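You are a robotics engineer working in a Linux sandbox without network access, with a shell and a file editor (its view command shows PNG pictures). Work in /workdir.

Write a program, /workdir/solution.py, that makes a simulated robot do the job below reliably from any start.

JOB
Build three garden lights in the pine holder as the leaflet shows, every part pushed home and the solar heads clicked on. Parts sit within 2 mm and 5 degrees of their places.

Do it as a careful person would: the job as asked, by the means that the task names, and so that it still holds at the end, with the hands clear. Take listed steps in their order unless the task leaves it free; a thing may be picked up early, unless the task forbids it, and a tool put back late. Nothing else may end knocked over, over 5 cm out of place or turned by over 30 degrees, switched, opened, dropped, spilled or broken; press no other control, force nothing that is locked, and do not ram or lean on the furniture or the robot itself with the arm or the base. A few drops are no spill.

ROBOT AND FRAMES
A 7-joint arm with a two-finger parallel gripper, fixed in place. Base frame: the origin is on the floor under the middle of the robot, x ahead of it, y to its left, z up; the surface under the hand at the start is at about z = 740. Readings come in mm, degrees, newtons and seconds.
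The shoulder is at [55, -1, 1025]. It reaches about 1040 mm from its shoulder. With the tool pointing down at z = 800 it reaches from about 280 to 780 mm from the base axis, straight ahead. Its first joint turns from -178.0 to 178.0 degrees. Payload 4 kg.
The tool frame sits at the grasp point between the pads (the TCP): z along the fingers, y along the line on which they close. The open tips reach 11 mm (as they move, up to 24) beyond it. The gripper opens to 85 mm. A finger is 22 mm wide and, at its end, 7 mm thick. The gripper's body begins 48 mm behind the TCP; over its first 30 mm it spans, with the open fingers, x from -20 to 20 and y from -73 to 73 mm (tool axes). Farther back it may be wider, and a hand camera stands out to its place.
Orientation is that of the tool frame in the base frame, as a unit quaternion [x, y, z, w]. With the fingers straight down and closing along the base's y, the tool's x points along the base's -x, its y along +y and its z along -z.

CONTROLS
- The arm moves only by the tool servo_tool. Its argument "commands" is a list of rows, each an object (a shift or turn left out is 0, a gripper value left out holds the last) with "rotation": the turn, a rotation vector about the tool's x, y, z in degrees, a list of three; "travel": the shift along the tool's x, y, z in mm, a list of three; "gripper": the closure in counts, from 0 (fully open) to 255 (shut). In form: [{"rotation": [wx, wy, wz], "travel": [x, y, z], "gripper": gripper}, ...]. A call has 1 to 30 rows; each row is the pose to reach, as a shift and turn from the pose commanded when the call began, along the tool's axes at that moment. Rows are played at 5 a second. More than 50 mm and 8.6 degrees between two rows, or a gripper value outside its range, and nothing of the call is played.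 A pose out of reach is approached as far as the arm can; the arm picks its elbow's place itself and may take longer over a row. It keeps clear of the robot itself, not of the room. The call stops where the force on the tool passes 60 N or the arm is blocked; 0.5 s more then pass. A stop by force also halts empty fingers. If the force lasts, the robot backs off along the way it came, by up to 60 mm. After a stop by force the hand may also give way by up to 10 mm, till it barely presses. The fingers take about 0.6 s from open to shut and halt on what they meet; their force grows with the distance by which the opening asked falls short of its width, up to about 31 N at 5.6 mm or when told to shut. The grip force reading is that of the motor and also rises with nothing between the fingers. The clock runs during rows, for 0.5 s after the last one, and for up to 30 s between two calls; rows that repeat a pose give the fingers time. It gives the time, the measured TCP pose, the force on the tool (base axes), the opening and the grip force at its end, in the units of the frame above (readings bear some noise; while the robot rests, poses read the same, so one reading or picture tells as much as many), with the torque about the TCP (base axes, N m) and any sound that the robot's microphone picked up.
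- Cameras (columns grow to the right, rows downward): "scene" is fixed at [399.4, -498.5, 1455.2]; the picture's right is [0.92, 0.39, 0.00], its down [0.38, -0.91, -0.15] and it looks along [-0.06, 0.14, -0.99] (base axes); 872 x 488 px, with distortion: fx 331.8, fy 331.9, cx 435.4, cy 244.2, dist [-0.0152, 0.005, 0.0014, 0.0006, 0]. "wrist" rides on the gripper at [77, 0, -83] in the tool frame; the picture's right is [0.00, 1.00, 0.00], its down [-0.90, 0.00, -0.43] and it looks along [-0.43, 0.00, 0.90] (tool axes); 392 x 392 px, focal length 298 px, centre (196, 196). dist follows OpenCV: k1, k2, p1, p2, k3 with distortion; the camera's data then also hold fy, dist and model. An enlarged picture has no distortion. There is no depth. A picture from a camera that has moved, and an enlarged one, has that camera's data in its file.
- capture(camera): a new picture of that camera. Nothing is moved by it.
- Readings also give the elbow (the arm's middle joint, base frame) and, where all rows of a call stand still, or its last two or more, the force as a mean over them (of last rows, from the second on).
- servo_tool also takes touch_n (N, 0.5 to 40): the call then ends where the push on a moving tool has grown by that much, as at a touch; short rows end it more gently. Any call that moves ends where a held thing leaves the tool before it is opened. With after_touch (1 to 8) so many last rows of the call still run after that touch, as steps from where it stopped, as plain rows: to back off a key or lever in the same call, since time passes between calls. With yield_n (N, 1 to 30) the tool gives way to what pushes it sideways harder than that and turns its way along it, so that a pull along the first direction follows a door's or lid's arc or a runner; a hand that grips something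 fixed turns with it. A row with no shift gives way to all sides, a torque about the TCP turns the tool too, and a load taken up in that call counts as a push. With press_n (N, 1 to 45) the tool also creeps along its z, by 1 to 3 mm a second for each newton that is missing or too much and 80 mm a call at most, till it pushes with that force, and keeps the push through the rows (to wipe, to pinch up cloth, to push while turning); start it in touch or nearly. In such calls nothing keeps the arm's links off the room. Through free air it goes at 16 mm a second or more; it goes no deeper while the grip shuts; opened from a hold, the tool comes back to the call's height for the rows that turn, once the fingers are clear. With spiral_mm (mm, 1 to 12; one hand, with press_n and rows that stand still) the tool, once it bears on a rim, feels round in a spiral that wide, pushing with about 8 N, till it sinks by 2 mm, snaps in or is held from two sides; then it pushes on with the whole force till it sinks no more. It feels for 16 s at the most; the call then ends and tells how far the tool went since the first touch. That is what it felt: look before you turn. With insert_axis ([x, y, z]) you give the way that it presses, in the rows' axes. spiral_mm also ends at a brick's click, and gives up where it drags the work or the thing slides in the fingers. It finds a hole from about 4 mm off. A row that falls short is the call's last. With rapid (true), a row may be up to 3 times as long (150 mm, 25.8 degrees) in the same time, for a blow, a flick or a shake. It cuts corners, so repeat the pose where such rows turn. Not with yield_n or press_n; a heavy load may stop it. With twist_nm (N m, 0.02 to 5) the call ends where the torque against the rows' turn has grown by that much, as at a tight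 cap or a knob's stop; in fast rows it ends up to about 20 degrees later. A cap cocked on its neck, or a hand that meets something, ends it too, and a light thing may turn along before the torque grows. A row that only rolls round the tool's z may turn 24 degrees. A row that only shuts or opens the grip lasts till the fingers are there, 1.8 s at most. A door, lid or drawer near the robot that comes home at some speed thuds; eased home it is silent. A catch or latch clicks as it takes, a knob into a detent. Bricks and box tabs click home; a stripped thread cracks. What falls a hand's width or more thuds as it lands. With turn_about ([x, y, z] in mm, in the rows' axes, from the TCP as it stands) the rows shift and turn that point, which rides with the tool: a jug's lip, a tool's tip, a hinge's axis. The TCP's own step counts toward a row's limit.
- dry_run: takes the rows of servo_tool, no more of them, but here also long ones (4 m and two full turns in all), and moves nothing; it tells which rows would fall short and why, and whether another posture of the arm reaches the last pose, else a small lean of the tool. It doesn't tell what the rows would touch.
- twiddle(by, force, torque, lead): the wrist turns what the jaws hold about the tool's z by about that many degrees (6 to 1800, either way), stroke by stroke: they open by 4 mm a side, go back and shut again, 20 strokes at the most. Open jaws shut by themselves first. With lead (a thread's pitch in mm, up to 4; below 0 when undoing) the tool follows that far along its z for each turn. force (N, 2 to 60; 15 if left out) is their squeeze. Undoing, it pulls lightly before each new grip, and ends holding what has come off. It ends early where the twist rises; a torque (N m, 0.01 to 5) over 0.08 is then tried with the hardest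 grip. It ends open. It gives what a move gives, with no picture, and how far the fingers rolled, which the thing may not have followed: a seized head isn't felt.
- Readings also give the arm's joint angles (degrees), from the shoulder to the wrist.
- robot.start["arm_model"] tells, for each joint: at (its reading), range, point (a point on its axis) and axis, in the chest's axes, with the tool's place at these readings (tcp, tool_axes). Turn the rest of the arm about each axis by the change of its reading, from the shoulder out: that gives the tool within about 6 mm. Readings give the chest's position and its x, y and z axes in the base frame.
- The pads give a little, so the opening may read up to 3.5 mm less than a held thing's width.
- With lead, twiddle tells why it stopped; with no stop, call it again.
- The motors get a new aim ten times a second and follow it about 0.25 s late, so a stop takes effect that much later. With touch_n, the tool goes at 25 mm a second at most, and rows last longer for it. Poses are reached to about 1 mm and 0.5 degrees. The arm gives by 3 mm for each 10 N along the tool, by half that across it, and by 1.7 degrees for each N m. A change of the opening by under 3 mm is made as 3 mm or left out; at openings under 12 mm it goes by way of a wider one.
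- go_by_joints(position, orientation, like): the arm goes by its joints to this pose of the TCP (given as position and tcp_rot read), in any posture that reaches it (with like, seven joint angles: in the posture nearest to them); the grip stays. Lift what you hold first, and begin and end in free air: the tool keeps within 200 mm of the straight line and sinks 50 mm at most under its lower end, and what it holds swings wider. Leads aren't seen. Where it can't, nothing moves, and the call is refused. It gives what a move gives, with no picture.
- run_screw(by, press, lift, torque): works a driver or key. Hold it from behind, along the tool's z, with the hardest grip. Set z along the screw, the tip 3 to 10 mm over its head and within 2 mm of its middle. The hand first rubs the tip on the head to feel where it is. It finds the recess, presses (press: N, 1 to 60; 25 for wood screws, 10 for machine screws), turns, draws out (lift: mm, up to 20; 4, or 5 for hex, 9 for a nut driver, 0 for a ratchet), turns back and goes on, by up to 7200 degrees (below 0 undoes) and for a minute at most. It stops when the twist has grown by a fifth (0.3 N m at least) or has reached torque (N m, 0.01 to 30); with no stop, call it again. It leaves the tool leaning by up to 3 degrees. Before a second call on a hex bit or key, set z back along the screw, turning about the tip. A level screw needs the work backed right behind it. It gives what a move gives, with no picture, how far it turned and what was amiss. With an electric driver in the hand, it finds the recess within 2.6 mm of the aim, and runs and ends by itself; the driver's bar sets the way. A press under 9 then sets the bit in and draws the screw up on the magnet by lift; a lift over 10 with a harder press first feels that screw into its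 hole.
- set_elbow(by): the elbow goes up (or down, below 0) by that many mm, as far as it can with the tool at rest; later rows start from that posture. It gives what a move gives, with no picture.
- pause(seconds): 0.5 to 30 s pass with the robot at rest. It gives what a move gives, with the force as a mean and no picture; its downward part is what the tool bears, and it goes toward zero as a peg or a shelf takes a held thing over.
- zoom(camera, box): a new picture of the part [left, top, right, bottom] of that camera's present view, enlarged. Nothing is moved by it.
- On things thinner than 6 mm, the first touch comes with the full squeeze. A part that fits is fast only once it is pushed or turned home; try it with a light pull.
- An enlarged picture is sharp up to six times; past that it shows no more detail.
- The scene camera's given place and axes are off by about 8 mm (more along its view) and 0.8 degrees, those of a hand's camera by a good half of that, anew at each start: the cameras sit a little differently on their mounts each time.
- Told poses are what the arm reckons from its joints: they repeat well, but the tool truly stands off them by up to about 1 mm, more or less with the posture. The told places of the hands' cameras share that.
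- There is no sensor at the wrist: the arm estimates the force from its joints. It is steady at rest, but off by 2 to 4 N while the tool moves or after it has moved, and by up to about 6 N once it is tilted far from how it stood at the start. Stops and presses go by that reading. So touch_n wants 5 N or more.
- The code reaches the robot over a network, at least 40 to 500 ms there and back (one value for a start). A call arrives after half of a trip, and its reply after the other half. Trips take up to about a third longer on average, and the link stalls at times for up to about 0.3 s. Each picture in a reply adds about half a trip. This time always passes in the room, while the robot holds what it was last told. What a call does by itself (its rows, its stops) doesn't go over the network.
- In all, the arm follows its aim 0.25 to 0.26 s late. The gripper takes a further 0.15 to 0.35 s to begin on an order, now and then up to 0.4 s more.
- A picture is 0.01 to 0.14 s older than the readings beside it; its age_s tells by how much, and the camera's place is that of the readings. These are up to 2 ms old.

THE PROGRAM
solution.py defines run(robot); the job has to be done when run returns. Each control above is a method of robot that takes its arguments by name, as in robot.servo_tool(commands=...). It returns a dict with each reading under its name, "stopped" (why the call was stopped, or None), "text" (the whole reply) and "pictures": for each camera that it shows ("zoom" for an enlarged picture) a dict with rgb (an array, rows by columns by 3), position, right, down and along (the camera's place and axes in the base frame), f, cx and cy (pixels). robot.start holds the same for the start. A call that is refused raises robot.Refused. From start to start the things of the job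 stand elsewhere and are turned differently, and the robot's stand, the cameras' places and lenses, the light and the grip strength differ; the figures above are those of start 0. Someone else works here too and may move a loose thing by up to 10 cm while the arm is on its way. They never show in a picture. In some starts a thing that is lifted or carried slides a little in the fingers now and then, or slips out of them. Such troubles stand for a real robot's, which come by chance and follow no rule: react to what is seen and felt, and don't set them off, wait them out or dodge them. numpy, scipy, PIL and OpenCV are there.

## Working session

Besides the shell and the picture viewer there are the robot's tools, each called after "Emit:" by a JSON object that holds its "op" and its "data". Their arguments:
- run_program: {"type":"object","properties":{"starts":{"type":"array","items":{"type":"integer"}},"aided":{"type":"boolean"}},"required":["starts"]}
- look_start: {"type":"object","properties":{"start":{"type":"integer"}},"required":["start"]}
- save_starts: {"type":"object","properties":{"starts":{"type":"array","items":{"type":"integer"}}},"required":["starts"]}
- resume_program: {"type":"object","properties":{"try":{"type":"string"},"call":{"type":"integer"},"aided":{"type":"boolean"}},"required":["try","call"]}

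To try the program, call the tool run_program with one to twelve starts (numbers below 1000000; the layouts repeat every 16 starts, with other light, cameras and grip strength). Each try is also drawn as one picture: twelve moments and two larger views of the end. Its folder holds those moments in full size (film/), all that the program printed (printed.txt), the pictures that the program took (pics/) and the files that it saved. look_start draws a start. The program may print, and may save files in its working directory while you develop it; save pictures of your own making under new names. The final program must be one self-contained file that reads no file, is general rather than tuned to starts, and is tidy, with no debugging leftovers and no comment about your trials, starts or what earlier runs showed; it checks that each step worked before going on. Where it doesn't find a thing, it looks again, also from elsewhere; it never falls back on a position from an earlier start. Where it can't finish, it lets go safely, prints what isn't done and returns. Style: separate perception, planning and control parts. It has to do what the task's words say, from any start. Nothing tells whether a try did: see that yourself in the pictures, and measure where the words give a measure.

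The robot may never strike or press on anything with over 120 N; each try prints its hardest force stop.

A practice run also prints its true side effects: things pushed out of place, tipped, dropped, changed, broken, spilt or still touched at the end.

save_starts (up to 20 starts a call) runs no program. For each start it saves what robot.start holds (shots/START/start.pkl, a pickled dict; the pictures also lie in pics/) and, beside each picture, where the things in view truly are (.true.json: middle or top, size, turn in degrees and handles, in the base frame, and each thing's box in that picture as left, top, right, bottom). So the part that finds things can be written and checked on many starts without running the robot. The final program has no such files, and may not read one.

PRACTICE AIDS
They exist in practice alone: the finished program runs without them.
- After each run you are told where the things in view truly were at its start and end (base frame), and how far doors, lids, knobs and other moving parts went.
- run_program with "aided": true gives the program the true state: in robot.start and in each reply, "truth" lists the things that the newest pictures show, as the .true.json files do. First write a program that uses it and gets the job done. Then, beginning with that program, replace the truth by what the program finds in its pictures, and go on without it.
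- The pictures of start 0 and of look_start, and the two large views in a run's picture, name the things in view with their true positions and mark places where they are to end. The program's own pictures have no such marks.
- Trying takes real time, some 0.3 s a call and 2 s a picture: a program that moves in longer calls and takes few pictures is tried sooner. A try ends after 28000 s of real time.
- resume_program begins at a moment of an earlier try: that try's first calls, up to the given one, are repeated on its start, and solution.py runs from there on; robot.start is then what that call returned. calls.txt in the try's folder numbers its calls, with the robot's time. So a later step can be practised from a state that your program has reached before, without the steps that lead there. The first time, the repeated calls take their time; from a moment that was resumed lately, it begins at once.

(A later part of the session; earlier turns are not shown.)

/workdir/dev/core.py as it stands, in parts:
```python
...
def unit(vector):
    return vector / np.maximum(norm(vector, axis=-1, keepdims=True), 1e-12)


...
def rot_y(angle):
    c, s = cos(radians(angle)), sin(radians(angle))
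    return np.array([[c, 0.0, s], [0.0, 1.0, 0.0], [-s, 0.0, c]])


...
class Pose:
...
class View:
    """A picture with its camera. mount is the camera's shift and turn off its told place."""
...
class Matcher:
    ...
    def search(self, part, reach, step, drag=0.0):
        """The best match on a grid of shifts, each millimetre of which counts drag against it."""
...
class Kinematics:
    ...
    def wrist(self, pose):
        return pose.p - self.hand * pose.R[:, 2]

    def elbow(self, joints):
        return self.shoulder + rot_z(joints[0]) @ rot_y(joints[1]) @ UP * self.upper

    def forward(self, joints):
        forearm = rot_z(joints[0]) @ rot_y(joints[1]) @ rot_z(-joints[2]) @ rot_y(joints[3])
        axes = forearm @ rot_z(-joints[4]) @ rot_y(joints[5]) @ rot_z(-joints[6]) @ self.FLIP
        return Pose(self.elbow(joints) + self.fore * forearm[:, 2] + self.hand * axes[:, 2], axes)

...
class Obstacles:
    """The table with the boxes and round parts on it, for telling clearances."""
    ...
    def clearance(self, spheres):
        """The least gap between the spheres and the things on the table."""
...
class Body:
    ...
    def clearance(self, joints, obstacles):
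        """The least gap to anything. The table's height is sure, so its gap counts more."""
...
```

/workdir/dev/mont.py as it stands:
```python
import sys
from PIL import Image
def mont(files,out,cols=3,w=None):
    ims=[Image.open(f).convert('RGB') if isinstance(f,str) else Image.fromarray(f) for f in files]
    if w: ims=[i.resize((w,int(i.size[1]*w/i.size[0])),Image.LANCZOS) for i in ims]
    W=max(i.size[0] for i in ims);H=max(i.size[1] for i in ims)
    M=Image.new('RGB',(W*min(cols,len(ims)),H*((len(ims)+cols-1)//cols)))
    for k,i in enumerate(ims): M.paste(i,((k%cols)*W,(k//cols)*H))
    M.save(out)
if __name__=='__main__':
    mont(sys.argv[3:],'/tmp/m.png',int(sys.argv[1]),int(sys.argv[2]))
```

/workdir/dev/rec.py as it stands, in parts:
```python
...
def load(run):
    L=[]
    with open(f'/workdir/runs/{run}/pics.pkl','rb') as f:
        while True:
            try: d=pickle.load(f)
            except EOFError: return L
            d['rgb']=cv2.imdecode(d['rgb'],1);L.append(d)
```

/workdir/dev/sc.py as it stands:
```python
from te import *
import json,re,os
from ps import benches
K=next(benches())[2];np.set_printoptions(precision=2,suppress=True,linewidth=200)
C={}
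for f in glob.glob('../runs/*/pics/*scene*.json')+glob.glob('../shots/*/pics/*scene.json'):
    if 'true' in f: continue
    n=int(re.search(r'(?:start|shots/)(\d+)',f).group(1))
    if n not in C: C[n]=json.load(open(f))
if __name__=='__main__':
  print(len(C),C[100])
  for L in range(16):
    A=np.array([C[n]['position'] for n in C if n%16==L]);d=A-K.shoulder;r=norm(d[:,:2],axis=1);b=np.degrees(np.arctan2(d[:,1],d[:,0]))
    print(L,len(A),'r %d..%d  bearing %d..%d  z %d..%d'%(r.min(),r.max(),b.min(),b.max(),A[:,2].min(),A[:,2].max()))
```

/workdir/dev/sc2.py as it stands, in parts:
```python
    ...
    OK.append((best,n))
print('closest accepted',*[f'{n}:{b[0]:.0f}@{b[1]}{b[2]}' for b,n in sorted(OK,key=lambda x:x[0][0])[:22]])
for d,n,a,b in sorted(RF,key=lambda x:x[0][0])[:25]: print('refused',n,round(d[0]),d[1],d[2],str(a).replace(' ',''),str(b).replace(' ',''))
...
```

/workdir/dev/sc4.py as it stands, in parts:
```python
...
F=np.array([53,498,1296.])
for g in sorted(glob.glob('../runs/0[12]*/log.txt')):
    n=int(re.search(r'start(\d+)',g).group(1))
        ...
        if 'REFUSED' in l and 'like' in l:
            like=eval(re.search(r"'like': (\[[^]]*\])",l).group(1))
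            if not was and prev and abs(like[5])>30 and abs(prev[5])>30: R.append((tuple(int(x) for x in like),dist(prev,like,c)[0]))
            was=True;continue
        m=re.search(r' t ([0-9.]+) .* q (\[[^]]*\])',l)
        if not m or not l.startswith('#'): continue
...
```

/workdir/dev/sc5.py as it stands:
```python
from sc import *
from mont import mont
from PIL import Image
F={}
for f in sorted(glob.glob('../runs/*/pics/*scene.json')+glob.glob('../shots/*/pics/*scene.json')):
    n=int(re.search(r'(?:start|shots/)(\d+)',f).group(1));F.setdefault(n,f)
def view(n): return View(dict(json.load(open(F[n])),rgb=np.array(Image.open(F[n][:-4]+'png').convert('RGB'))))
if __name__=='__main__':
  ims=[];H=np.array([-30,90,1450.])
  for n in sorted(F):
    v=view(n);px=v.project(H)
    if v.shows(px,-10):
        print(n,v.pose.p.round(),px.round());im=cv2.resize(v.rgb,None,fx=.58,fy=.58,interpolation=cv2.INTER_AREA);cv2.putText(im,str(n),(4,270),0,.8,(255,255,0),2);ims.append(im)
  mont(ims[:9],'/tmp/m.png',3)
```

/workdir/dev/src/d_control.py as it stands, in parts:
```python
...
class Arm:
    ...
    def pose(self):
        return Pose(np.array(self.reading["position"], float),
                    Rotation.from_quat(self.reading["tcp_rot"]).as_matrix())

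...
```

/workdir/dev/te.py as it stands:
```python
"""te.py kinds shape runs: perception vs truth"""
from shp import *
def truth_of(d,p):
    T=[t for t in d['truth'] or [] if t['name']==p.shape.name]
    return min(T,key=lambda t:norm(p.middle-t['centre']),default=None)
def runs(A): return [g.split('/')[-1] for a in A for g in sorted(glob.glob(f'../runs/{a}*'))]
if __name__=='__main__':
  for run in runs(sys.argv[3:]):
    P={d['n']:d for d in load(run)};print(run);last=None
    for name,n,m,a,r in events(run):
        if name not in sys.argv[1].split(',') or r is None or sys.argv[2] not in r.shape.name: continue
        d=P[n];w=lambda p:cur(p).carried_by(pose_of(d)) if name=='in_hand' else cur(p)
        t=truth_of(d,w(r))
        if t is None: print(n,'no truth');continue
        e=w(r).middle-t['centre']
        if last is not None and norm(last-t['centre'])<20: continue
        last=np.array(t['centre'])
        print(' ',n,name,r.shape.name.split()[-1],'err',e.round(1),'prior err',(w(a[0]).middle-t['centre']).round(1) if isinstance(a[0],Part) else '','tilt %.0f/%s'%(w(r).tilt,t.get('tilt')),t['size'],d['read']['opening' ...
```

View /tmp/m.png

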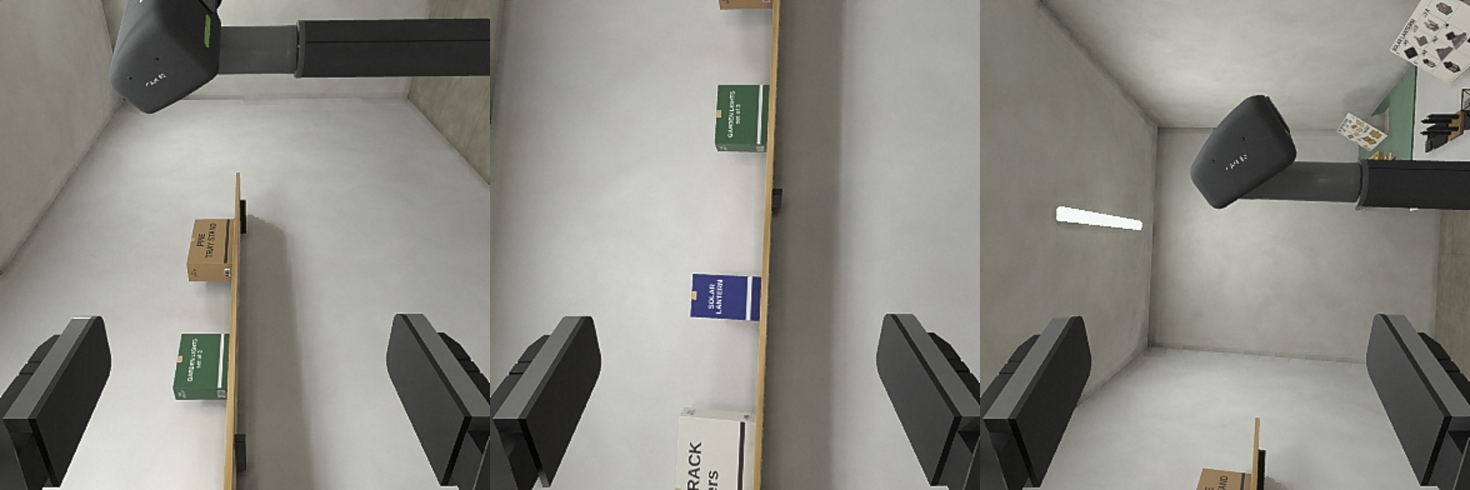

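```bash
cd /workdir/dev; cat > mt.py <<'E'
from sc5 import *
V=[View(d) for d in load('030_start100')]
def ray(v,px): return unit(v.pose.R@np.r_[(np.array(px)/1.25-v.centre)/v.focal,1])
def tri(a,b):
    r=[ray(V[0],a),ray(V[2],(b[0]-980,b[1]))];t=np.linalg.lstsq(np.c_[r[0],-r[1]],V[2].pose.p-V[0].pose.p,rcond=None)[0];return V[0].pose.p+t[0]*r[0],V[2].pose.p+t[1]*r[1]
print('step',*tri((298,48),(1360,185)));L=tri((156,80),(1237,163));print('logo',*L)
for px in ((1190,176),(1218,208),(1295,155),(1255,96),(1220,118)):
    r=ray(V[2],(px[0]-980,px[1]));print(V[2].pose.p+r*(L[0][1]+3-V[2].pose.p[1])/r[1])
print('mast width',56/1.25/298*norm(tri((298,48),(1360,185))[0]-V[0].pose.p))
E
python3 mt.py
```

```text
step [ -60.    179.83 1403.71] [ -60.33  178.14 1398.67]
logo [  10.62  106.75 1535.01] [  10.    106.54 1532.94]
[  -8.61  109.75 1579.29]
[ -47.27  109.75 1553.66]
[  18.29  109.75 1481.15]
[  71.15  109.75 1518.05]
[  51.79  109.75 1547.24]
mast width 67.29593610976613
```

```bash
cd /workdir/dev; cat > sc6.py <<'E'
from sc import *
M=[Box(Pose(np.array([-60.,180,1110]),np.eye(3)),np.array([27.,27,400])),Box(Pose(np.array([14.,180,1537]),rot_y(-35)),np.array([37.,73,49]))]
def gap(q):
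    q=np.array(q,float);P=K.forward(q);e=K.elbow(q);S=np.c_[np.vstack([np.linspace(K.shoulder,e,12),np.linspace(e,K.wrist(P),12)]),np.full(24,46.)]
    return [round(Obstacles([m],[]).clearance(S)) for m in M]
A=[];R=[]
for g in sorted(glob.glob('../runs/0[12]*/log.txt')):
    if g.split('/')[2]<'014': continue
    was=False
    for l in open(g):
        if 'REFUSED' in l and 'like' in l:
            q=eval(re.search(r"'like': (\[[^]]*\])",l).group(1))
            if not was: R.append((*gap(q),round(q[0]),round(q[1])))
            was=True;continue
        m=re.search(r' q (\[[^]]*\])',l)
        if m and l.startswith('#'):
            q=eval(m.group(1));was=False
            if q[0]>55 or q[1]<5: A.append((*gap(q),*q[:4],l.split()[1][:2],g.split('/')[2][-3:],'blocked' in l))
print('refused',sorted({r for r in R if min(r[:2])<60},key=lambda r:r[1]))
for i in (0,1): print('accepted',str(sorted({a for a in A if not a[-1] and a[-2]!='100'},key=lambda a:a[i])[:14]).replace(' ','').replace(',False',''))
print('100',[a[:2] for a in A if a[-1]][:12])
E
python3 sc6.py
```

```text
refused [(16, -22, 99, 12), (28, -19, 95, 5), (17, -7, 98, 10), (48, -5, 90, 5), (26, -2, 96, 10), (28, -1, 95, 10), (53, -1, 88, 5), (52, -1, 88, 5), (28, 0, 95, 10), (34, 3, 93, 10), (33, 3, 94, 10), (34, 3, 94, 10), (37, 5, 93, 10), (36, 5, 93, 10), (55, 7, 87, 12), (14, 8, 99, 15), (13, 8, 99, 15), (28, 8, 95, 7), (43, 9, 91, 10), (14, 10, 99, 16), (15, 11, 99, 17), (46, 11, 90, 10), (14, 11, 99, 17), (47, 11, 90, 10), (48, 12, 89, 10), (48, 12, 90, 10), (13, 13, 99, 19), (48, 14, 90, 7), (19, 17, 95, 18), (64, 18, 84, 10), (54, 19, 88, 13), (13, 20, 99, 23), (13, 20, 99, 22), (13, 21, 99, 23), (14, 21, 99, 23), (53, 22, 88, 16), (14, 22, 99, 23), (52, 22, 88, 16), (15, 23, 98, 24), (53, 23, 88, 16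), (25, 24, -42, -17), (10, 24, 100, 24), (9, 24, 100, 24), (25, 25, -41, -17), (26, 26, -41, -17), (14, 27, 99, 25), (43, 28, -36, -15), (10, 31, 100, 27), (9, 31, 100, 27), (10, 32, 100, 27), (13, 32, 99, 27), (13, 33, 99, 27), (52, 33, 88, 22), (51, 37, 88, 23), (14, 40, 99, 29), (15, 40, 99, 29), (-15, 41, 107, 30), (-14, 41, 107, 30), (-14, 42, 107, 30), (15, 44, 99, 31), (64, 45, -24, -15), (118, 52, 55, 14), (121, 56, 52, 14), (57, 92, 86, 38), (48, 99, 90, 41)]
accepted [(-63,324,120,73,1,35,'se','t86'),(-62,330,120,74,1,34,'go','t86'),(-62,318,120,72,1,33,'go','t86'),(-62,330,120,74,1,34,'pa','t86'),(-59,354,120,78,1,35,'se','t86'),(-59,206,119,56,5,16,'go','t86'),(-57,334,118,75,0,37,'se','t86'),(-57,365,120,80,1,34,'se','t86'),(-56,339,118,76,0,37,'se','t86'),(-55,179,119,52,62,76,'se','t54'),(-54,302,118,70,-1,37,'go','t86'),(-54,302,118,70,-1,36,'pa','t86'),(-54,302,118,70,0,36,'se','t86'),(-51,275,118,66,-1,31,'go','t86')]
accepted [(45,-10,58,8,-44,79,'pa','t17'),(38,-10,78,14,-28,71,'se','t54'),(45,-10,58,8,-44,79,'se','t17'),(34,2,93,10,-1,80,'go','rt1'),(34,2,93,10,-1,80,'pa','rt1'),(40,3,77,11,-24,79,'pa','t17'),(40,3,77,11,-24,79,'se','t17'),(36,4,93,10,0,80,'go','rt1'),(36,4,93,10,0,80,'pa','rt1'),(36,4,76,12,-28,80,'se','t86'),(62,4,61,7,-33,80,'pa','t86'),(62,4,61,7,-33,80,'se','t86'),(39,6,79,11,-21,80,'se','t49'),(39,6,79,11,-21,80,'pa','t49')]
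100 [(51, 15), (51, 15), (50, 14), (50, 14), (50, 13), (50, 13), (50, 12), (50, 12), (51, 12), (51, 12), (51, 12), (50, 12)]
```

```bash
cd /workdir/dev; wc -l src/*.py; ls
```

```text
  327 src/a_geometry.py
  781 src/b_perception.py
  510 src/c_planning.py
  145 src/d_control.py
  372 src/e_job.py
 2135 total
__pycache__
benches.pkl
build.sh
cal0.npy
cal0.py
core.py
dbg.py
dr.py
dr.sh
ed.py
ev.py
ex.py
geo.py
gj.py
hy.py
idl.py
ih.py
ih2.py
ih3.py
ins.py
ir.py
ir.sh
ir2.py
ir3.py
ir_cases.pkl
irv.py
jam.py
jam2.py
jams.pkl
keep
kin.py
lg.sh
ln.sh
mont.py
mt.py
mv.py
nb.py
ps.py
ps2.py
ps2.sh
pv.py
rec.py
rf.py
rf2.py
rp.py
sc.py
sc2.py
sc3.py
sc4.py
sc5.py
sc6.py
shp.py
sl.sh
sm.sh
src
sv.py
t1.py
t2.py
t3.py
te.py
ul.py
ul2.py
ul3.py
v1.py
viz.py
wrap.py
wrap_m.py
wrap_n.py
wrap_s.py
wrap_u.py
```

```bash
cd /workdir/dev; cat src/a_geometry.py src/c_planning.py
```

```text
"""Build three solar garden lights in the pine holder, step by step as the leaflet shows.

Lengths are in mm, angles in degrees and forces in newtons. Places are in the base frame
unless a name or a docstring says otherwise.
"""
from collections import Counter
from copy import copy
from dataclasses import dataclass, replace
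from functools import lru_cache
from itertools import combinations, product
from math import acos, atan2, cos, degrees, hypot, radians, sin, sqrt

import cv2
import numpy as np
from numpy.linalg import norm
from scipy import ndimage
from scipy.optimize import least_squares
from scipy.spatial.transform import Rotation

# ======================================================================================
# Geometry: frames, the parts and the hand
# ======================================================================================

X, Y, UP = np.eye(3)
LEVEL = X + Y
TABLE_Z = 740.0
HOLDER_SIZE = (290.0, 60.0, 75.0)
BRACKETS_SIZE = (340.0, 30.0, 25.0)
HOLDER_TOP = TABLE_Z + HOLDER_SIZE[2]
HOLE_PITCH = 110.0
BOARD_HEIGHT = 12.0
DISH_BLOCK_HEIGHT = 22.0
CRADLE_HEIGHT = 33.0
LEAFLET_WIDTH, LEAFLET_HEIGHT, LEAFLET_LEAN = 420.0, 297.0, 27.0
FULL_OPENING = 85.3
PAD_HALF_WIDTH = 11.0


def unit(vector):
    return vector / np.maximum(norm(vector, axis=-1, keepdims=True), 1e-12)


def wrap(angle, period=360.0):
    return (angle + period / 2) % period - period / 2


def heading(angle):
    return np.array([cos(radians(angle)), sin(radians(angle)), 0.0])


def bearing(vector):
    return degrees(atan2(vector[1], vector[0]))


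def angle_between(a, b):
    return degrees(atan2(norm(np.cross(a, b)), a @ b))


def rot_z(angle):
    c, s = cos(radians(angle)), sin(radians(angle))
    return np.array([[c, -s, 0.0], [s, c, 0.0], [0.0, 0.0, 1.0]])


def rot_y(angle):
    c, s = cos(radians(angle)), sin(radians(angle))
    return np.array([[c, 0.0, s], [0.0, 1.0, 0.0], [-s, 0.0, c]])


def rotation(vector):
    return cv2.Rodrigues(np.radians(np.asarray(vector, float)))[0]


def rotation_vector(matrix):
    return Rotation.from_matrix(matrix).as_rotvec(degrees=True)


def frame_along(axis):
    """An orthonormal frame whose z is the axis and whose y is level."""
    y = np.cross(UP, axis)
    y = unit(y) if norm(y) > 1e-6 else Y
    return np.column_stack([np.cross(y, axis), y, axis])


def tool_axes(yaw, lean=0.0):
    """Fingers down with the camera's side towards yaw, then leant that way by lean."""
    return rot_z(yaw) @ np.diag([1.0, -1.0, -1.0]) @ rot_y(lean)


@dataclass(frozen=True, eq=False)
class Pose:
    p: np.ndarray
    R: np.ndarray

    def moved(self, shift):
        return Pose(self.p + shift, self.R)

    def apply(self, points):
        return points @ self.R.T + self.p

    def inverse(self):
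        return Pose(-self.p @ self.R, self.R.T)

    def step_to(self, other):
        """The shift and the turn to another pose, along this pose's axes."""
        return (other.p - self.p) @ self.R, rotation_vector(self.R.T @ other.R)

    def towards(self, other, share):
        shift, turn = self.step_to(other)
        return Pose(self.apply(share * shift), self.R @ rotation(share * turn))

    def is_near(self, other, distance, angle):
        shift, turn = self.step_to(other)
        return norm(shift) <= distance and norm(turn) <= angle


ORIGIN = Pose(np.zeros(3), np.eye(3))


def subdivide(poses, distance, angle):
    """The path through the poses in steps no longer than given, without its first pose."""
    path = []
    for a, b in zip(poses, poses[1:]):
        shift, turn = a.step_to(b)
        count = int(max(norm(shift) / distance, norm(turn) / angle)) + 1
        path += [a.towards(b, (i + 1) / count) for i in range(count)]
    return path


@dataclass(frozen=True, eq=False)
class Shape:
    """A round part. Heights run up from its foot as it stands in the finished light.

    An edge's contrast is 1 if it is brighter outside, -1 if inside and 0 if either may be.
    """
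    name: str
    profile: tuple          # (radius, height, contrast or None for an edge too faint to use)
    rims: tuple = ()        # (radius, height, contrast) of circles on the end faces
    clear: bool = False
    lifted: bool = False    # in the air, a clear part also shows the rims of its far end
    finned: float = -np.inf     # up to this height it is a cross of flat fins
    slack: float = 0.4      # how far its true outline may lie off that of the profile
    dark: tuple = (0, 1)    # the least and the most of it that looks dark
    rests: tuple = ()       # the tilts at which it rests on a level surface
    reversible: bool = False
    grips: tuple = (0,)     # heights at which it can be gripped; it is fitted by the first
    shoulder: tuple = ()    # (opening, height) at which the fingertips can push it down
    seat: float = 0.0       # height of the foot over the holder's top, when home
    buried: float = 0.0     # the height up to which it cannot be made out, when home
    play: float = 2.7       # how far off its line it still finds its way in
    overlap: float = 0.0    # travel from meeting the part beneath to home
    caught: float = 0.0     # the stretch of that travel in which it can no longer miss
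    tight: float = 0.0      # the last stretch, which needs a push

    @property
    def length(self):
        return self.profile[-1][1]

    @property
    def radius(self):
        return max(point[0] for point in self.profile)

    @property
    def width(self):
        return 2 * self.radius

    @property
    def free_opening(self):
        """The opening at which the fingers pass the part."""
        return self.width + 17


def dome(radius, height, sign):
    """The profile of a dark half ball, upwards; it bulges up if sign is 1, down if -1."""
    angles = sorted(sign * radians(angle) for angle in (0, 20, 40, 60, 80, 89))
    return tuple((radius * cos(a), height + radius * sin(a), 1) for a in angles)


HOLE = Shape("hole", ((8.3, -1, None), (8.3, 0, None)), rims=((8.3, 0, 1),), slack=0.8)
SPIKE = Shape(
    "ground spike",
    ((0.5, 0, 1), (8, 32, 0), (8, 68, 0), (11.4, 68, 0), (11.4, 73, 0), (9, 73, 0))
    + dome(9, 86, 1),
    finned=68, slack=0.8, dark=(0.5, 1), rests=(84.5, 101),
    grips=(70, 84), shoulder=(0, 95), seat=-68, buried=68, play=5, overlap=68, caught=30)
STEM = Shape(
    "steel stem", ((10, 0, None), (10.4, 0.4, 0), (10.4, 99.4, 0), (10, 100, None)),
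    rims=((9.45, 0, 1), (9.45, 100, 1)), rests=(0, 90), reversible=True,
    grips=(84, 50, 95), shoulder=(14, 100), seat=5, overlap=22, caught=17, tight=10)
REFLECTOR = Shape(
    "reflector base",
    dome(9, 9, -1) + ((9, 22, 1), (11, 22, 1), (23.9, 31.8, 1), (23.9, 43, 1), (19.6, 43, 1),
                      (19.6, 52.8, 1), (15, 52.8, 0), (1.2, 74, 0)),
    rims=((15, 52.8, 0),), dark=(0.2, 1), rests=(0, 59.5, 90, 114), grips=(37.5, 9),
    shoulder=(41, 43), seat=83, buried=22, overlap=22, caught=17, tight=10)
LENS = Shape(
    "ribbed lens", ((22.8, 0, 0), (22.8, 10, 0), (26, 38, 0), (26, 43.7, 0), (25, 45, None)),
    rims=((23.15, 45, 0), (26, 43.7, 0), (19.95, 0, 0), (22.85, 0, 0)),
    clear=True, dark=(0, 0.2), rests=(0, 84.5, 180), grips=(39, 6), shoulder=(42, 45), seat=126,
    play=1.35, overlap=31, caught=7.5, tight=5)
HEAD = Shape(
    "solar head", ((29.1, 0, 0), (29.15, 17.3, 0), (27.6, 20, 0)),
    rims=((24.6, 20, 1), (26.6, 0, 0)), rests=(0, 90, 180), grips=(11,),
    shoulder=(20, 20), seat=165, play=1.35, overlap=6, caught=3.2, tight=1.2)
STEPS = (SPIKE, STEM, REFLECTOR, LENS, HEAD)


@dataclass(frozen=True, eq=False)
class Part:
    shape: Shape
    foot: np.ndarray
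    axis: np.ndarray
    grip: int = 0           # which of the shape's grips is meant

    def at(self, height):
        return self.foot + height * self.axis

    @property
    def middle(self):
        return self.at(self.shape.length / 2)

    @property
    def top(self):
        return self.at(self.shape.length)

    @property
    def waist(self):
        """The point of the axis at which it is gripped."""
        return self.at(self.shape.grips[self.grip])

    @property
    def width(self):
        """Its diameter at the waist."""
        radii, heights, _ = zip(*self.shape.profile)
        return 2 * np.interp(self.shape.grips[self.grip], heights, radii)

    @property
    def tilt(self):
        return angle_between(self.axis, UP)

    @property
    def is_lying(self):
        return 45 < self.tilt < 135

    @property
    def is_propped(self):
        """Whether it can only keep its tilt by leaning on something."""
        return all(abs(self.tilt - tilt) > 3 for tilt in self.shape.rests + (90,))

    @property
    def lowest(self):
        return min(self.at(h)[2] - r * hypot(*self.axis[:2]) for r, h, _ in self.shape.profile)

    def is_at(self, other):
        return norm(self.middle - other.middle) < 20

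    def by_each_grip(self):
        """The part as it stands or, if it has toppled, once for each place to grip it at."""
        if self.tilt < 4:
            return [replace(self, grip=0)]
        ends = [self] + [Part(self.shape, self.top, -self.axis)] * self.shape.reversible
        return [replace(end, grip=grip) for end in ends for grip in range(len(self.shape.grips))]

    def moved(self, shift):
        return replace(self, foot=self.foot + shift)

    def turned(self, vector):
        """The part after a turn about its waist."""
        return self.moved(-self.waist).carried_by(Pose(self.waist, rotation(vector)))

    def carried_by(self, pose):
        return replace(self, foot=pose.apply(self.foot), axis=pose.R @ self.axis)

    def rings(self, count=12):
        """Points round each circle of the profile, as an array [circle, point, xyz]."""
        spokes = np.array([heading(360 * i / count) for i in range(count)])
        spokes = spokes @ frame_along(self.axis).T
        return np.array([self.at(h) + r * spokes for r, h, _ in self.shape.profile])


def resting(shape, tilt, yaw, level):
    """A part at rest on a level, with its middle over the origin."""
    axis = rot_z(yaw) @ rot_y(tilt) @ UP
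    part = Part(shape, -axis * shape.length / 2, axis)
    return part.moved((level - part.lowest) * UP)


@dataclass(frozen=True, eq=False)
class Box:
    pose: Pose
    half: np.ndarray

    def corners(self):
        return self.pose.apply(np.array(list(product((-1, 1), repeat=3))) * self.half)

    @property
    def top(self):
        return self.pose.p[2] + self.half[2]

    def margin(self, point):
        """How far inside the sides of a standing box a point lies."""
        return (self.half - np.abs((point - self.pose.p) @ self.pose.R))[:2].min()


CAMERA = Pose(np.array([76.9, 0.0, -83.0]), rot_y(-25.48) @ rot_z(90))     # in the tool frame


def tip_reach(opening):
    """How far the fingertips stand beyond the TCP at an opening."""
    return min(24.0, sqrt(57.15 ** 2 - (opening / 2 - 5) ** 2) - 32.3)


@lru_cache(maxsize=None)
def hand_spheres(opening):
    """Rows of x, y, z, radius in the tool frame that cover the hand up to the wrist."""
    gap, tip = opening / 2, tip_reach(opening)
    side = [(x, gap + share * thickness, tip - back, 0)
            for back, thickness in ((0, 7), (13, 9), (26, 12), (38, 15))
            for x in (-PAD_HALF_WIDTH, 0, PAD_HALF_WIDTH) for share in (0, 1)]
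    for x in (-7, 7):
        side += [(x, gap + 17, tip - 50, 13), (x, gap / 2 + 38, tip / 2 - 52, 13),
                 (x, 54 + gap / 7, -62, 14), (x, 28, -60, 14)]
    side += [(0, 22, -88, 30), (52, 6, -108, 14), (70, 10, -98, 16), (86, 10, -90, 16),
             (-44, 8, -90, 15), (-44, 8, -108, 15), (54, 12, -160, 20), (54, 32, -160, 20)]
    middle = [(0, 0, -72, 24)] + [(0, 0, -z, 40) for z in range(100, 200, 25)]
    middle += [(0, 0, -z, 48) for z in range(205, 320, 35)]
    return np.array(side + [(x, -y, z, r) for x, y, z, r in side] + middle, float)


# ======================================================================================
# Planning: reach, clearance, routes and grasps
# ======================================================================================

class Kinematics:
    """The arm with its elbow up, which leaves six joints and a closed solution."""
    FLIP = np.diag([-1.0, -1.0, 1.0])
    SPARE = np.array([5.0, 5.0, 0.0, 3.0, 5.0, 5.0, 12.0])
    SWING = np.array([55.0, 50.0, 50.0, 60.0, 90.0, 80.0, 120.0])       # the most in one go
    BENT = 15.0             # a wrist bent by less than this is nearly straight

    def __init__(self, start):
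        model = start["arm_model"]
        points = np.array(model["point"])
        self.shoulder = np.array([*points[0, :2], points[1, 2]]) + start["chest position"]
        self.upper = norm(points[3] - points[1])
        self.fore = norm(points[5] - points[3])
        self.hand = norm(model["tcp"] - points[5])
        self.limits = np.array(model["range"])[:, 1] - self.SPARE
        self.longest = self.upper + self.fore - 7.0

    def wrist(self, pose):
        return pose.p - self.hand * pose.R[:, 2]

    def elbow(self, joints):
        return self.shoulder + rot_z(joints[0]) @ rot_y(joints[1]) @ UP * self.upper

    def forward(self, joints):
        forearm = rot_z(joints[0]) @ rot_y(joints[1]) @ rot_z(-joints[2]) @ rot_y(joints[3])
        axes = forearm @ rot_z(-joints[4]) @ rot_y(joints[5]) @ rot_z(-joints[6]) @ self.FLIP
        return Pose(self.elbow(joints) + self.fore * forearm[:, 2] + self.hand * axes[:, 2], axes)

    def nearest_joints(self, pose):
        """Joint angles for a pose, in range or not."""
        arm = self.wrist(pose) - self.shoulder
        cosine = (arm @ arm - self.upper ** 2 - self.fore ** 2) / (2 * self.upper * self.fore)
        bend = acos(min(1.0, max(-1.0, cosine)))
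        pitch = (atan2(hypot(arm[0], arm[1]), arm[2])
                 - atan2(self.fore * sin(bend), self.upper + self.fore * cos(bend)))
        rest = (rot_z(bearing(arm)) @ rot_y(degrees(pitch + bend))).T @ pose.R @ self.FLIP
        roll = wrap(bearing(rest[:, 2]), 180.0)
        rest = rot_z(-roll) @ rest
        nod = degrees(atan2(rest[0, 2], rest[2, 2]))
        spin = bearing((rot_y(-nod) @ rest)[:, 0])
        return np.array([bearing(arm), degrees(pitch), 0.0, degrees(bend), -roll, nod, -spin])

    def joints(self, pose):
        """Joint angles for a pose, or None if it is out of reach."""
        if norm(self.wrist(pose) - self.shoulder) > self.longest + 0.5:
            return None
        joints = self.nearest_joints(pose)
        return joints if np.all(np.abs(joints) <= self.limits) else None

    def drawn_in(self, pose):
        """The pose, shifted level towards the shoulder if it lies too far out."""
        arm = self.wrist(pose) - self.shoulder
        excess = hypot(arm[0], arm[1]) - sqrt(max(self.longest ** 2 - arm[2] ** 2, 0.0))
        return pose.moved(-max(excess, 0.0) * heading(bearing(arm)))

    def swings(self, first, last):
        """Postures on the way to another, in swings that can also be followed by rows.
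< truncated lines 390-529 >
..., key=lambda way: way.risk)
    return route.postures[1:] if route.keeps(5) else None


@dataclass(frozen=True, eq=False)
class Hold:
    """A pose of the tool with a part between the fingers."""
    cost: float
    pose: Pose
    part: Part
    opening: float = FULL_OPENING       # with which the fingers come down round it

    @property
    def held(self):
        """The part in the tool frame."""
        return self.part.carried_by(self.pose.inverse())


def pad_point(part, axes, opening):
    """Where on the pads a part's waist is to sit (tool frame), for a tool with these axes.

    The fingers keep off what the part rests on, or would rest on if it is a head laid flat.
    """
    drop = (part.lowest - part.waist[2]) * UP
    if part.shape is HEAD:
        drop = max(part.foot, part.top, key=lambda end: end @ axes[:, 2]) - part.waist
    down = unit(drop) @ axes
    room = norm(drop) - 2.5 - abs(down[1]) * (opening / 2 + 7)

    def deepest(x):
        return (room - abs(down[0]) * PAD_HALF_WIDTH + down[0] * x) / max(down[2], 0.01)

    if part.shape is SPIKE and part.grip == 0:
        x, depth = 5.0 * np.sign(part.axis @ axes[:, 0]), 8.5
    else:
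        x, depth = np.clip(14 * down[0], -5.5, 5.5) if deepest(0.0) < 13 else 0.0, 13.0
    depth = min(depth, deepest(x))
    return np.array([x, 0.0, tip_reach(part.width - 2) - depth]) if depth > 4 else None


def pose_with(held, part, closing):
    """The tool pose that puts a held part in a place, with the fingers closing along a line."""
    def frame(axis, side):
        side = unit(side - (side @ axis) * axis)
        return np.column_stack([np.cross(side, axis), side, axis])

    axes = frame(part.axis, closing) @ frame(held.axis, Y).T
    return Pose(part.foot - axes @ held.foot, axes)


def pose_for(held, part, yaw):
    """The same, with the fingers level and the camera's side towards yaw."""
    return pose_with(held, part, heading(yaw - 90))


def yaw_of(pose):
    return bearing(pose.R[:, 1]) + 90


class Planner:
    """Chooses how to grip a part and how to set it in its place."""
    HOVER = 80.0
    CLOSE = 110.0           # within this of a light, the light is in the hand's way
    DEAD_END = 1000.0       # the cost of laying a part so that it cannot go straight on
    YAWS = np.arange(0, 360, 15)

    def __init__(self, kinematics, bench):
        self.kinematics, self.bench = kinematics, bench

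    def obstacles(self, without=()):
        parts = [part for part in self.bench.parts if not any(map(part.is_at, without))]
        return Obstacles(self.bench.furniture + self.bench.trays, parts)

    def over(self, pose, height=HOVER):
        return self.kinematics.drawn_in(pose.moved(height * UP))

    def way_up(self, pose):
        return [pose, self.over(pose, self.HOVER / 2), self.over(pose)]

    def grasps(self, part, without=(), snug=False, for_fitting=False):
        """The ways to take a part, the easiest first. Snug ones leave the fingers little room."""
        if 4 < part.tilt < 176:
            yaws = bearing(part.axis) + np.array([0, 180])
            choices = product(yaws, range(-60, 61, 3), (0, -10, 10, -20, 20))
        else:
            choices = product(self.YAWS, range(-42, 50, 7), (0,))
        obstacles = self.obstacles([part, *without])
        parts = [each for each in part.by_each_grip() if not (for_fitting and each.grip)]
        holds = []
        for part, (yaw, lean, roll) in product(parts, choices):
            opening = part.width + 9 if snug else part.shape.free_opening
            axes = rotation(roll * part.axis) @ tool_axes(yaw, lean)
            point = pad_point(part, axes, opening)
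            if point is None:
                continue
            hold = Hold(0.3 * abs(lean) + 0.004 * lean ** 2 + 4 * abs(roll) + 15 * part.grip,
                        Pose(part.waist - axes @ point, axes), part, opening)
            body = Body(self.kinematics, opening)
            if body.has_room_for(hold.held):
                cost = hold.cost + body.cost(self.way_up(hold.pose), obstacles)
                holds.append(replace(hold, cost=cost))
        return sorted((hold for hold in holds if hold.cost < np.inf), key=lambda hold: hold.cost)

    def seating_pose(self, held, light, yaw):
        """Where to let go of a held part: at home, or as deep as the fingers can follow it."""
        pose = pose_for(held, light.seat(), yaw)
        pads = hand_spheres(round(held.shape.width))
        lowest = pose.apply(pads[pads[:, 3] == 0, :3])[:, 2].min()
        return pose.moved(max(light.hole[2] + 4 - lowest, 0.0) * UP)

    def seating(self, held, light, yaws=YAWS, without=()):
        """The easiest way to set a held part on a light; its cost is infinite if none works."""
        panel_unseen = held.shape is HEAD and held.tilt < 142
        if held.shape is not light.needs or held.grip or panel_unseen:
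            return Hold(np.inf, None, held)
        body = Body(self.kinematics, held.shape.free_opening)
        obstacles = self.obstacles([*light.parts[-1:], *without])
        holds = []
        for yaw in yaws:
            pose = self.seating_pose(held, light, yaw)
            cost = body.cost([pose, pose.moved(self.HOVER * UP)], obstacles)
            lean = angle_between(pose.R[:, 2], -UP)
            holds.append(Hold(cost + 0.004 * lean ** 2, pose, held.carried_by(pose)))
        return min(holds, key=lambda hold: hold.cost)

    def direct_grasp(self, part, light, without=(), snug=False):
        """The easiest grasp from which a part can go straight onto a light, or None."""
        if part.shape is HEAD and part.is_lying:
            return None
        best, seatings = Hold(np.inf, None, part), {}
        for grasp in self.grasps(part, without, snug, for_fitting=True):
            if grasp.cost > best.cost:
                break
            key = tuple(grasp.held.axis.round(2))
            if key not in seatings:
                seatings[key] = self.seating(grasp.held, light, without=[part, *without]).cost
            if grasp.cost + seatings[key] < best.cost:
                best = replace(grasp, cost=grasp.cost + seatings[key])
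        return best if best.cost < np.inf else None

    def cost_of_using(self, part, light, without):
        """The cost of fitting a part or, failing that, of taking it to turn it nearer upright."""
        direct = self.direct_grasp(part, light, without)
        if direct is not None:
            return direct.cost
        return self.DEAD_END + min((grasp.cost + 3 * max(135 - grasp.held.tilt, 0)
                                    for grasp in self.grasps(part, without)), default=np.inf)

    def drawback(self, place, room):
        """How hard to reach and how cramped a place on the table is."""
        return 0.3 * abs(norm((place - self.kinematics.shoulder)[:2]) - 560) - min(room, 130)

    def free_places(self, without=()):
        """A few places on the table that have room round them and are easy to reach."""
        obstacles = self.obstacles(without)

        def rank(place):
            gaps = [norm((place - other)[:2]) for other in self.bench.unclear]
            return self.drawback(place, min(gaps + [obstacles.room(place)]))

        places = []
        for place in sorted(self.bench.places, key=rank)[:60]:
            if all(norm(place - other) > 70 for other in places):
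                places.append(place)
        return places[:6]

    def set_downs(self, held, tilt, places, without=()):
        """The ways to lay a held part on the table at a tilt, the easiest first."""
        body = Body(self.kinematics, held.shape.free_opening)
        obstacles = self.obstacles(without)
        holds = []
        for place, yaw, flip in product(places, self.YAWS, (0, 180) if tilt % 180 else (0,)):
            part = resting(held.shape, tilt, yaw, TABLE_Z).moved(place)
            pose = pose_for(held, part, yaw + flip)
            room = obstacles.clearance(np.array([[*part.middle, held.shape.length / 2 + 20]]))
            lean = angle_between(pose.R[:, 2], -UP)
            if lean < 68 and room > 10:
                cost = 0.004 * lean ** 2 + 3 * max(lean - 50, 0)
                holds.append(Hold(cost + body.cost(self.way_up(pose), obstacles), pose, part))
        return sorted((hold for hold in holds if hold.cost < np.inf), key=lambda hold: hold.cost)

    def lay_overs(self, shape, light, without=()):
        """A function that tells where best to lay a held part, to be taken anew for a light."""
        later = Planner(self.kinematics, self.bench.ahead(shape))
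        light = later.bench.lights[self.bench.lights.index(light)]
        places = later.free_places(without)
        tilts = [tilt for tilt in shape.rests if tilt > 0 or shape is not REFLECTOR]
        outlooks = {}

        def outlook(part):
            key = (*part.foot.round(), *part.axis.round(2))
            if key not in outlooks:
                outlooks[key] = later.cost_of_using(part, light, without)
            return outlooks[key]

        def lay_over(held):
            best = Hold(np.inf, None, held)
            for tilt in tilts:
                for hold in self.set_downs(held, tilt, places, without)[:40:3]:
                    if hold.cost < best.cost - 30 and hold.cost + outlook(hold.part) < best.cost:
                        best = replace(hold, cost=hold.cost + outlook(hold.part))
            return best

        return lay_over

    def roundabout_grasp(self, part, light, snug=False):
        """The grasp that is best for laying a part over for a light, or None."""
        lay_over = self.lay_overs(part.shape, light, [part])
        best, tried = Hold(np.inf, None, part), set()
        for grasp in self.grasps(part, snug=snug):
            key = (grasp.part.grip, *(grasp.held.axis * 6).round())
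            if key not in tried and grasp.cost < best.cost - 40:
                tried.add(key)
                cost = grasp.cost + lay_over(grasp.held).cost
                best = replace(grasp, cost=cost) if cost < best.cost else best
        return best if best.cost < np.inf else None

    def in_the_way(self, part):
        """The loose parts that leave no grasp on another; as few of the nearest as need go."""
        near = sorted((other for other in self.bench.loose if not other.is_at(part)),
                      key=lambda other: -norm(other.middle - part.middle))[-5:]
        if not self.grasps(part, near, snug=True):
            return []
        for other in list(near):
            fewer = [each for each in near if each is not other]
            if self.grasps(part, fewer, snug=True):
                near = fewer
        return near

    def will_be_hemmed_in(self, part):
        """Whether the lights will leave no good grasp on a part by the time that it is needed."""
        later = Planner(self.kinematics, self.bench.ahead(part.shape))
        return (self.bench.distance_to_lights(part.middle) < self.CLOSE
                and all(grasp.cost > 70 for grasp in later.grasps(part)))

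    def options(self, light):
        """Lists of grasps that lead on with a light, from the plainest to the last resort."""
        parts = [part for part in self.bench.loose if part.shape is light.needs]
        yield [self.roundabout_grasp(part, light) for part in self.bench.loose
               if part not in parts and self.will_be_hemmed_in(part)]
        for snug in (False, True):
            yield [self.direct_grasp(part, light, snug=snug) for part in parts]
            yield [self.roundabout_grasp(part, light, snug) for part in parts]
        blocking = [other for part in parts for other in self.in_the_way(part)]
        for snug in (False, True):
            yield [self.roundabout_grasp(part, light, snug) for part in blocking]

    def next_grasp(self, light):
        """What to take next for a light, or None. Parts close to the lights go first."""
        def rank(grasp):
            return min(self.bench.distance_to_lights(grasp.part.middle), self.CLOSE), grasp.cost

        for grasps in self.options(light):
            if any(grasps):
                return min(filter(None, grasps), key=rank)
        return None

    def ways_out(self, part):
        """The free straight shifts of a part over the table; those to the best places first."""
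        obstacles = self.obstacles([part])
        least = min(obstacles.room(part.middle), part.shape.radius) - 3

        def is_free(shift):
            way = np.linspace(part.middle, part.middle + shift, 20) * LEVEL
            return (min(map(obstacles.room, way)) > least
                    and np.any(norm(self.bench.places - way[-1], axis=1) < 45))

        def rank(shift):
            room = min(obstacles.room(end + shift) for end in (part.foot, part.middle, part.top))
            return self.drawback(part.middle + shift, room) + 0.2 * norm(shift)

        shifts = [length * heading(yaw) for yaw in range(0, 360, 5) for length in (60, 130, 230)]
        return sorted(filter(is_free, shifts), key=rank) if part.lowest < TABLE_Z + 6 else []

    def stroke(self, part, shift):
        """The first and the last pose for shifting a part with shut fingers, or None."""
        body, way = Body(self.kinematics, 0), unit(shift)
        everything, others = self.obstacles(), self.obstacles([part])
        best, least = None, np.inf
        for side, yaw, lean in product((0, -7, 7), range(0, 360, 45), range(-45, 46, 15)):
            axes = tool_axes(bearing(way) + yaw, lean)
            tips = part.middle + side * np.cross(UP, way)
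            tips[2] = TABLE_Z + 4 + PAD_HALF_WIDTH * abs(axes[2, 0])
            first = Pose(tips - tip_reach(0) * axes[:, 2], axes)
            while body.gap_to(part.carried_by(first.inverse())) < 4:
                first = first.moved(-4 * way)
            cost = body.cost(self.way_up(first), everything) + 3 * abs(side)
            if cost < least:
                poses = [first.moved(share * (shift + 6 * way)) for share in np.linspace(0, 1, 12)]
                cost += body.cost(poses + self.way_up(poses[-1]), others)
                best, least = ((first, poses[-1]), cost) if cost < least else (best, least)
        return best

    def next_stroke(self, light):
        """A stroke that pushes a part for a light to where it can be gripped, or None."""
        for part in self.bench.loose:
            for shift in self.ways_out(part) if part.shape is light.needs else ():
                stroke = self.stroke(part, shift)
                if stroke and self.grasps(part.moved(shift), [part], snug=True):
                    return stroke
        return None

    def next_light(self):
        """Of the lights that are least far on, the one farthest from the parts that they need."""
        def rank(light):
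            places = [part.middle for part in self.bench.loose if part.shape is light.needs]
            return len(light.parts), -sum(norm(light.hole - place) for place in places)

        return min(self.bench.lights, key=rank)
```

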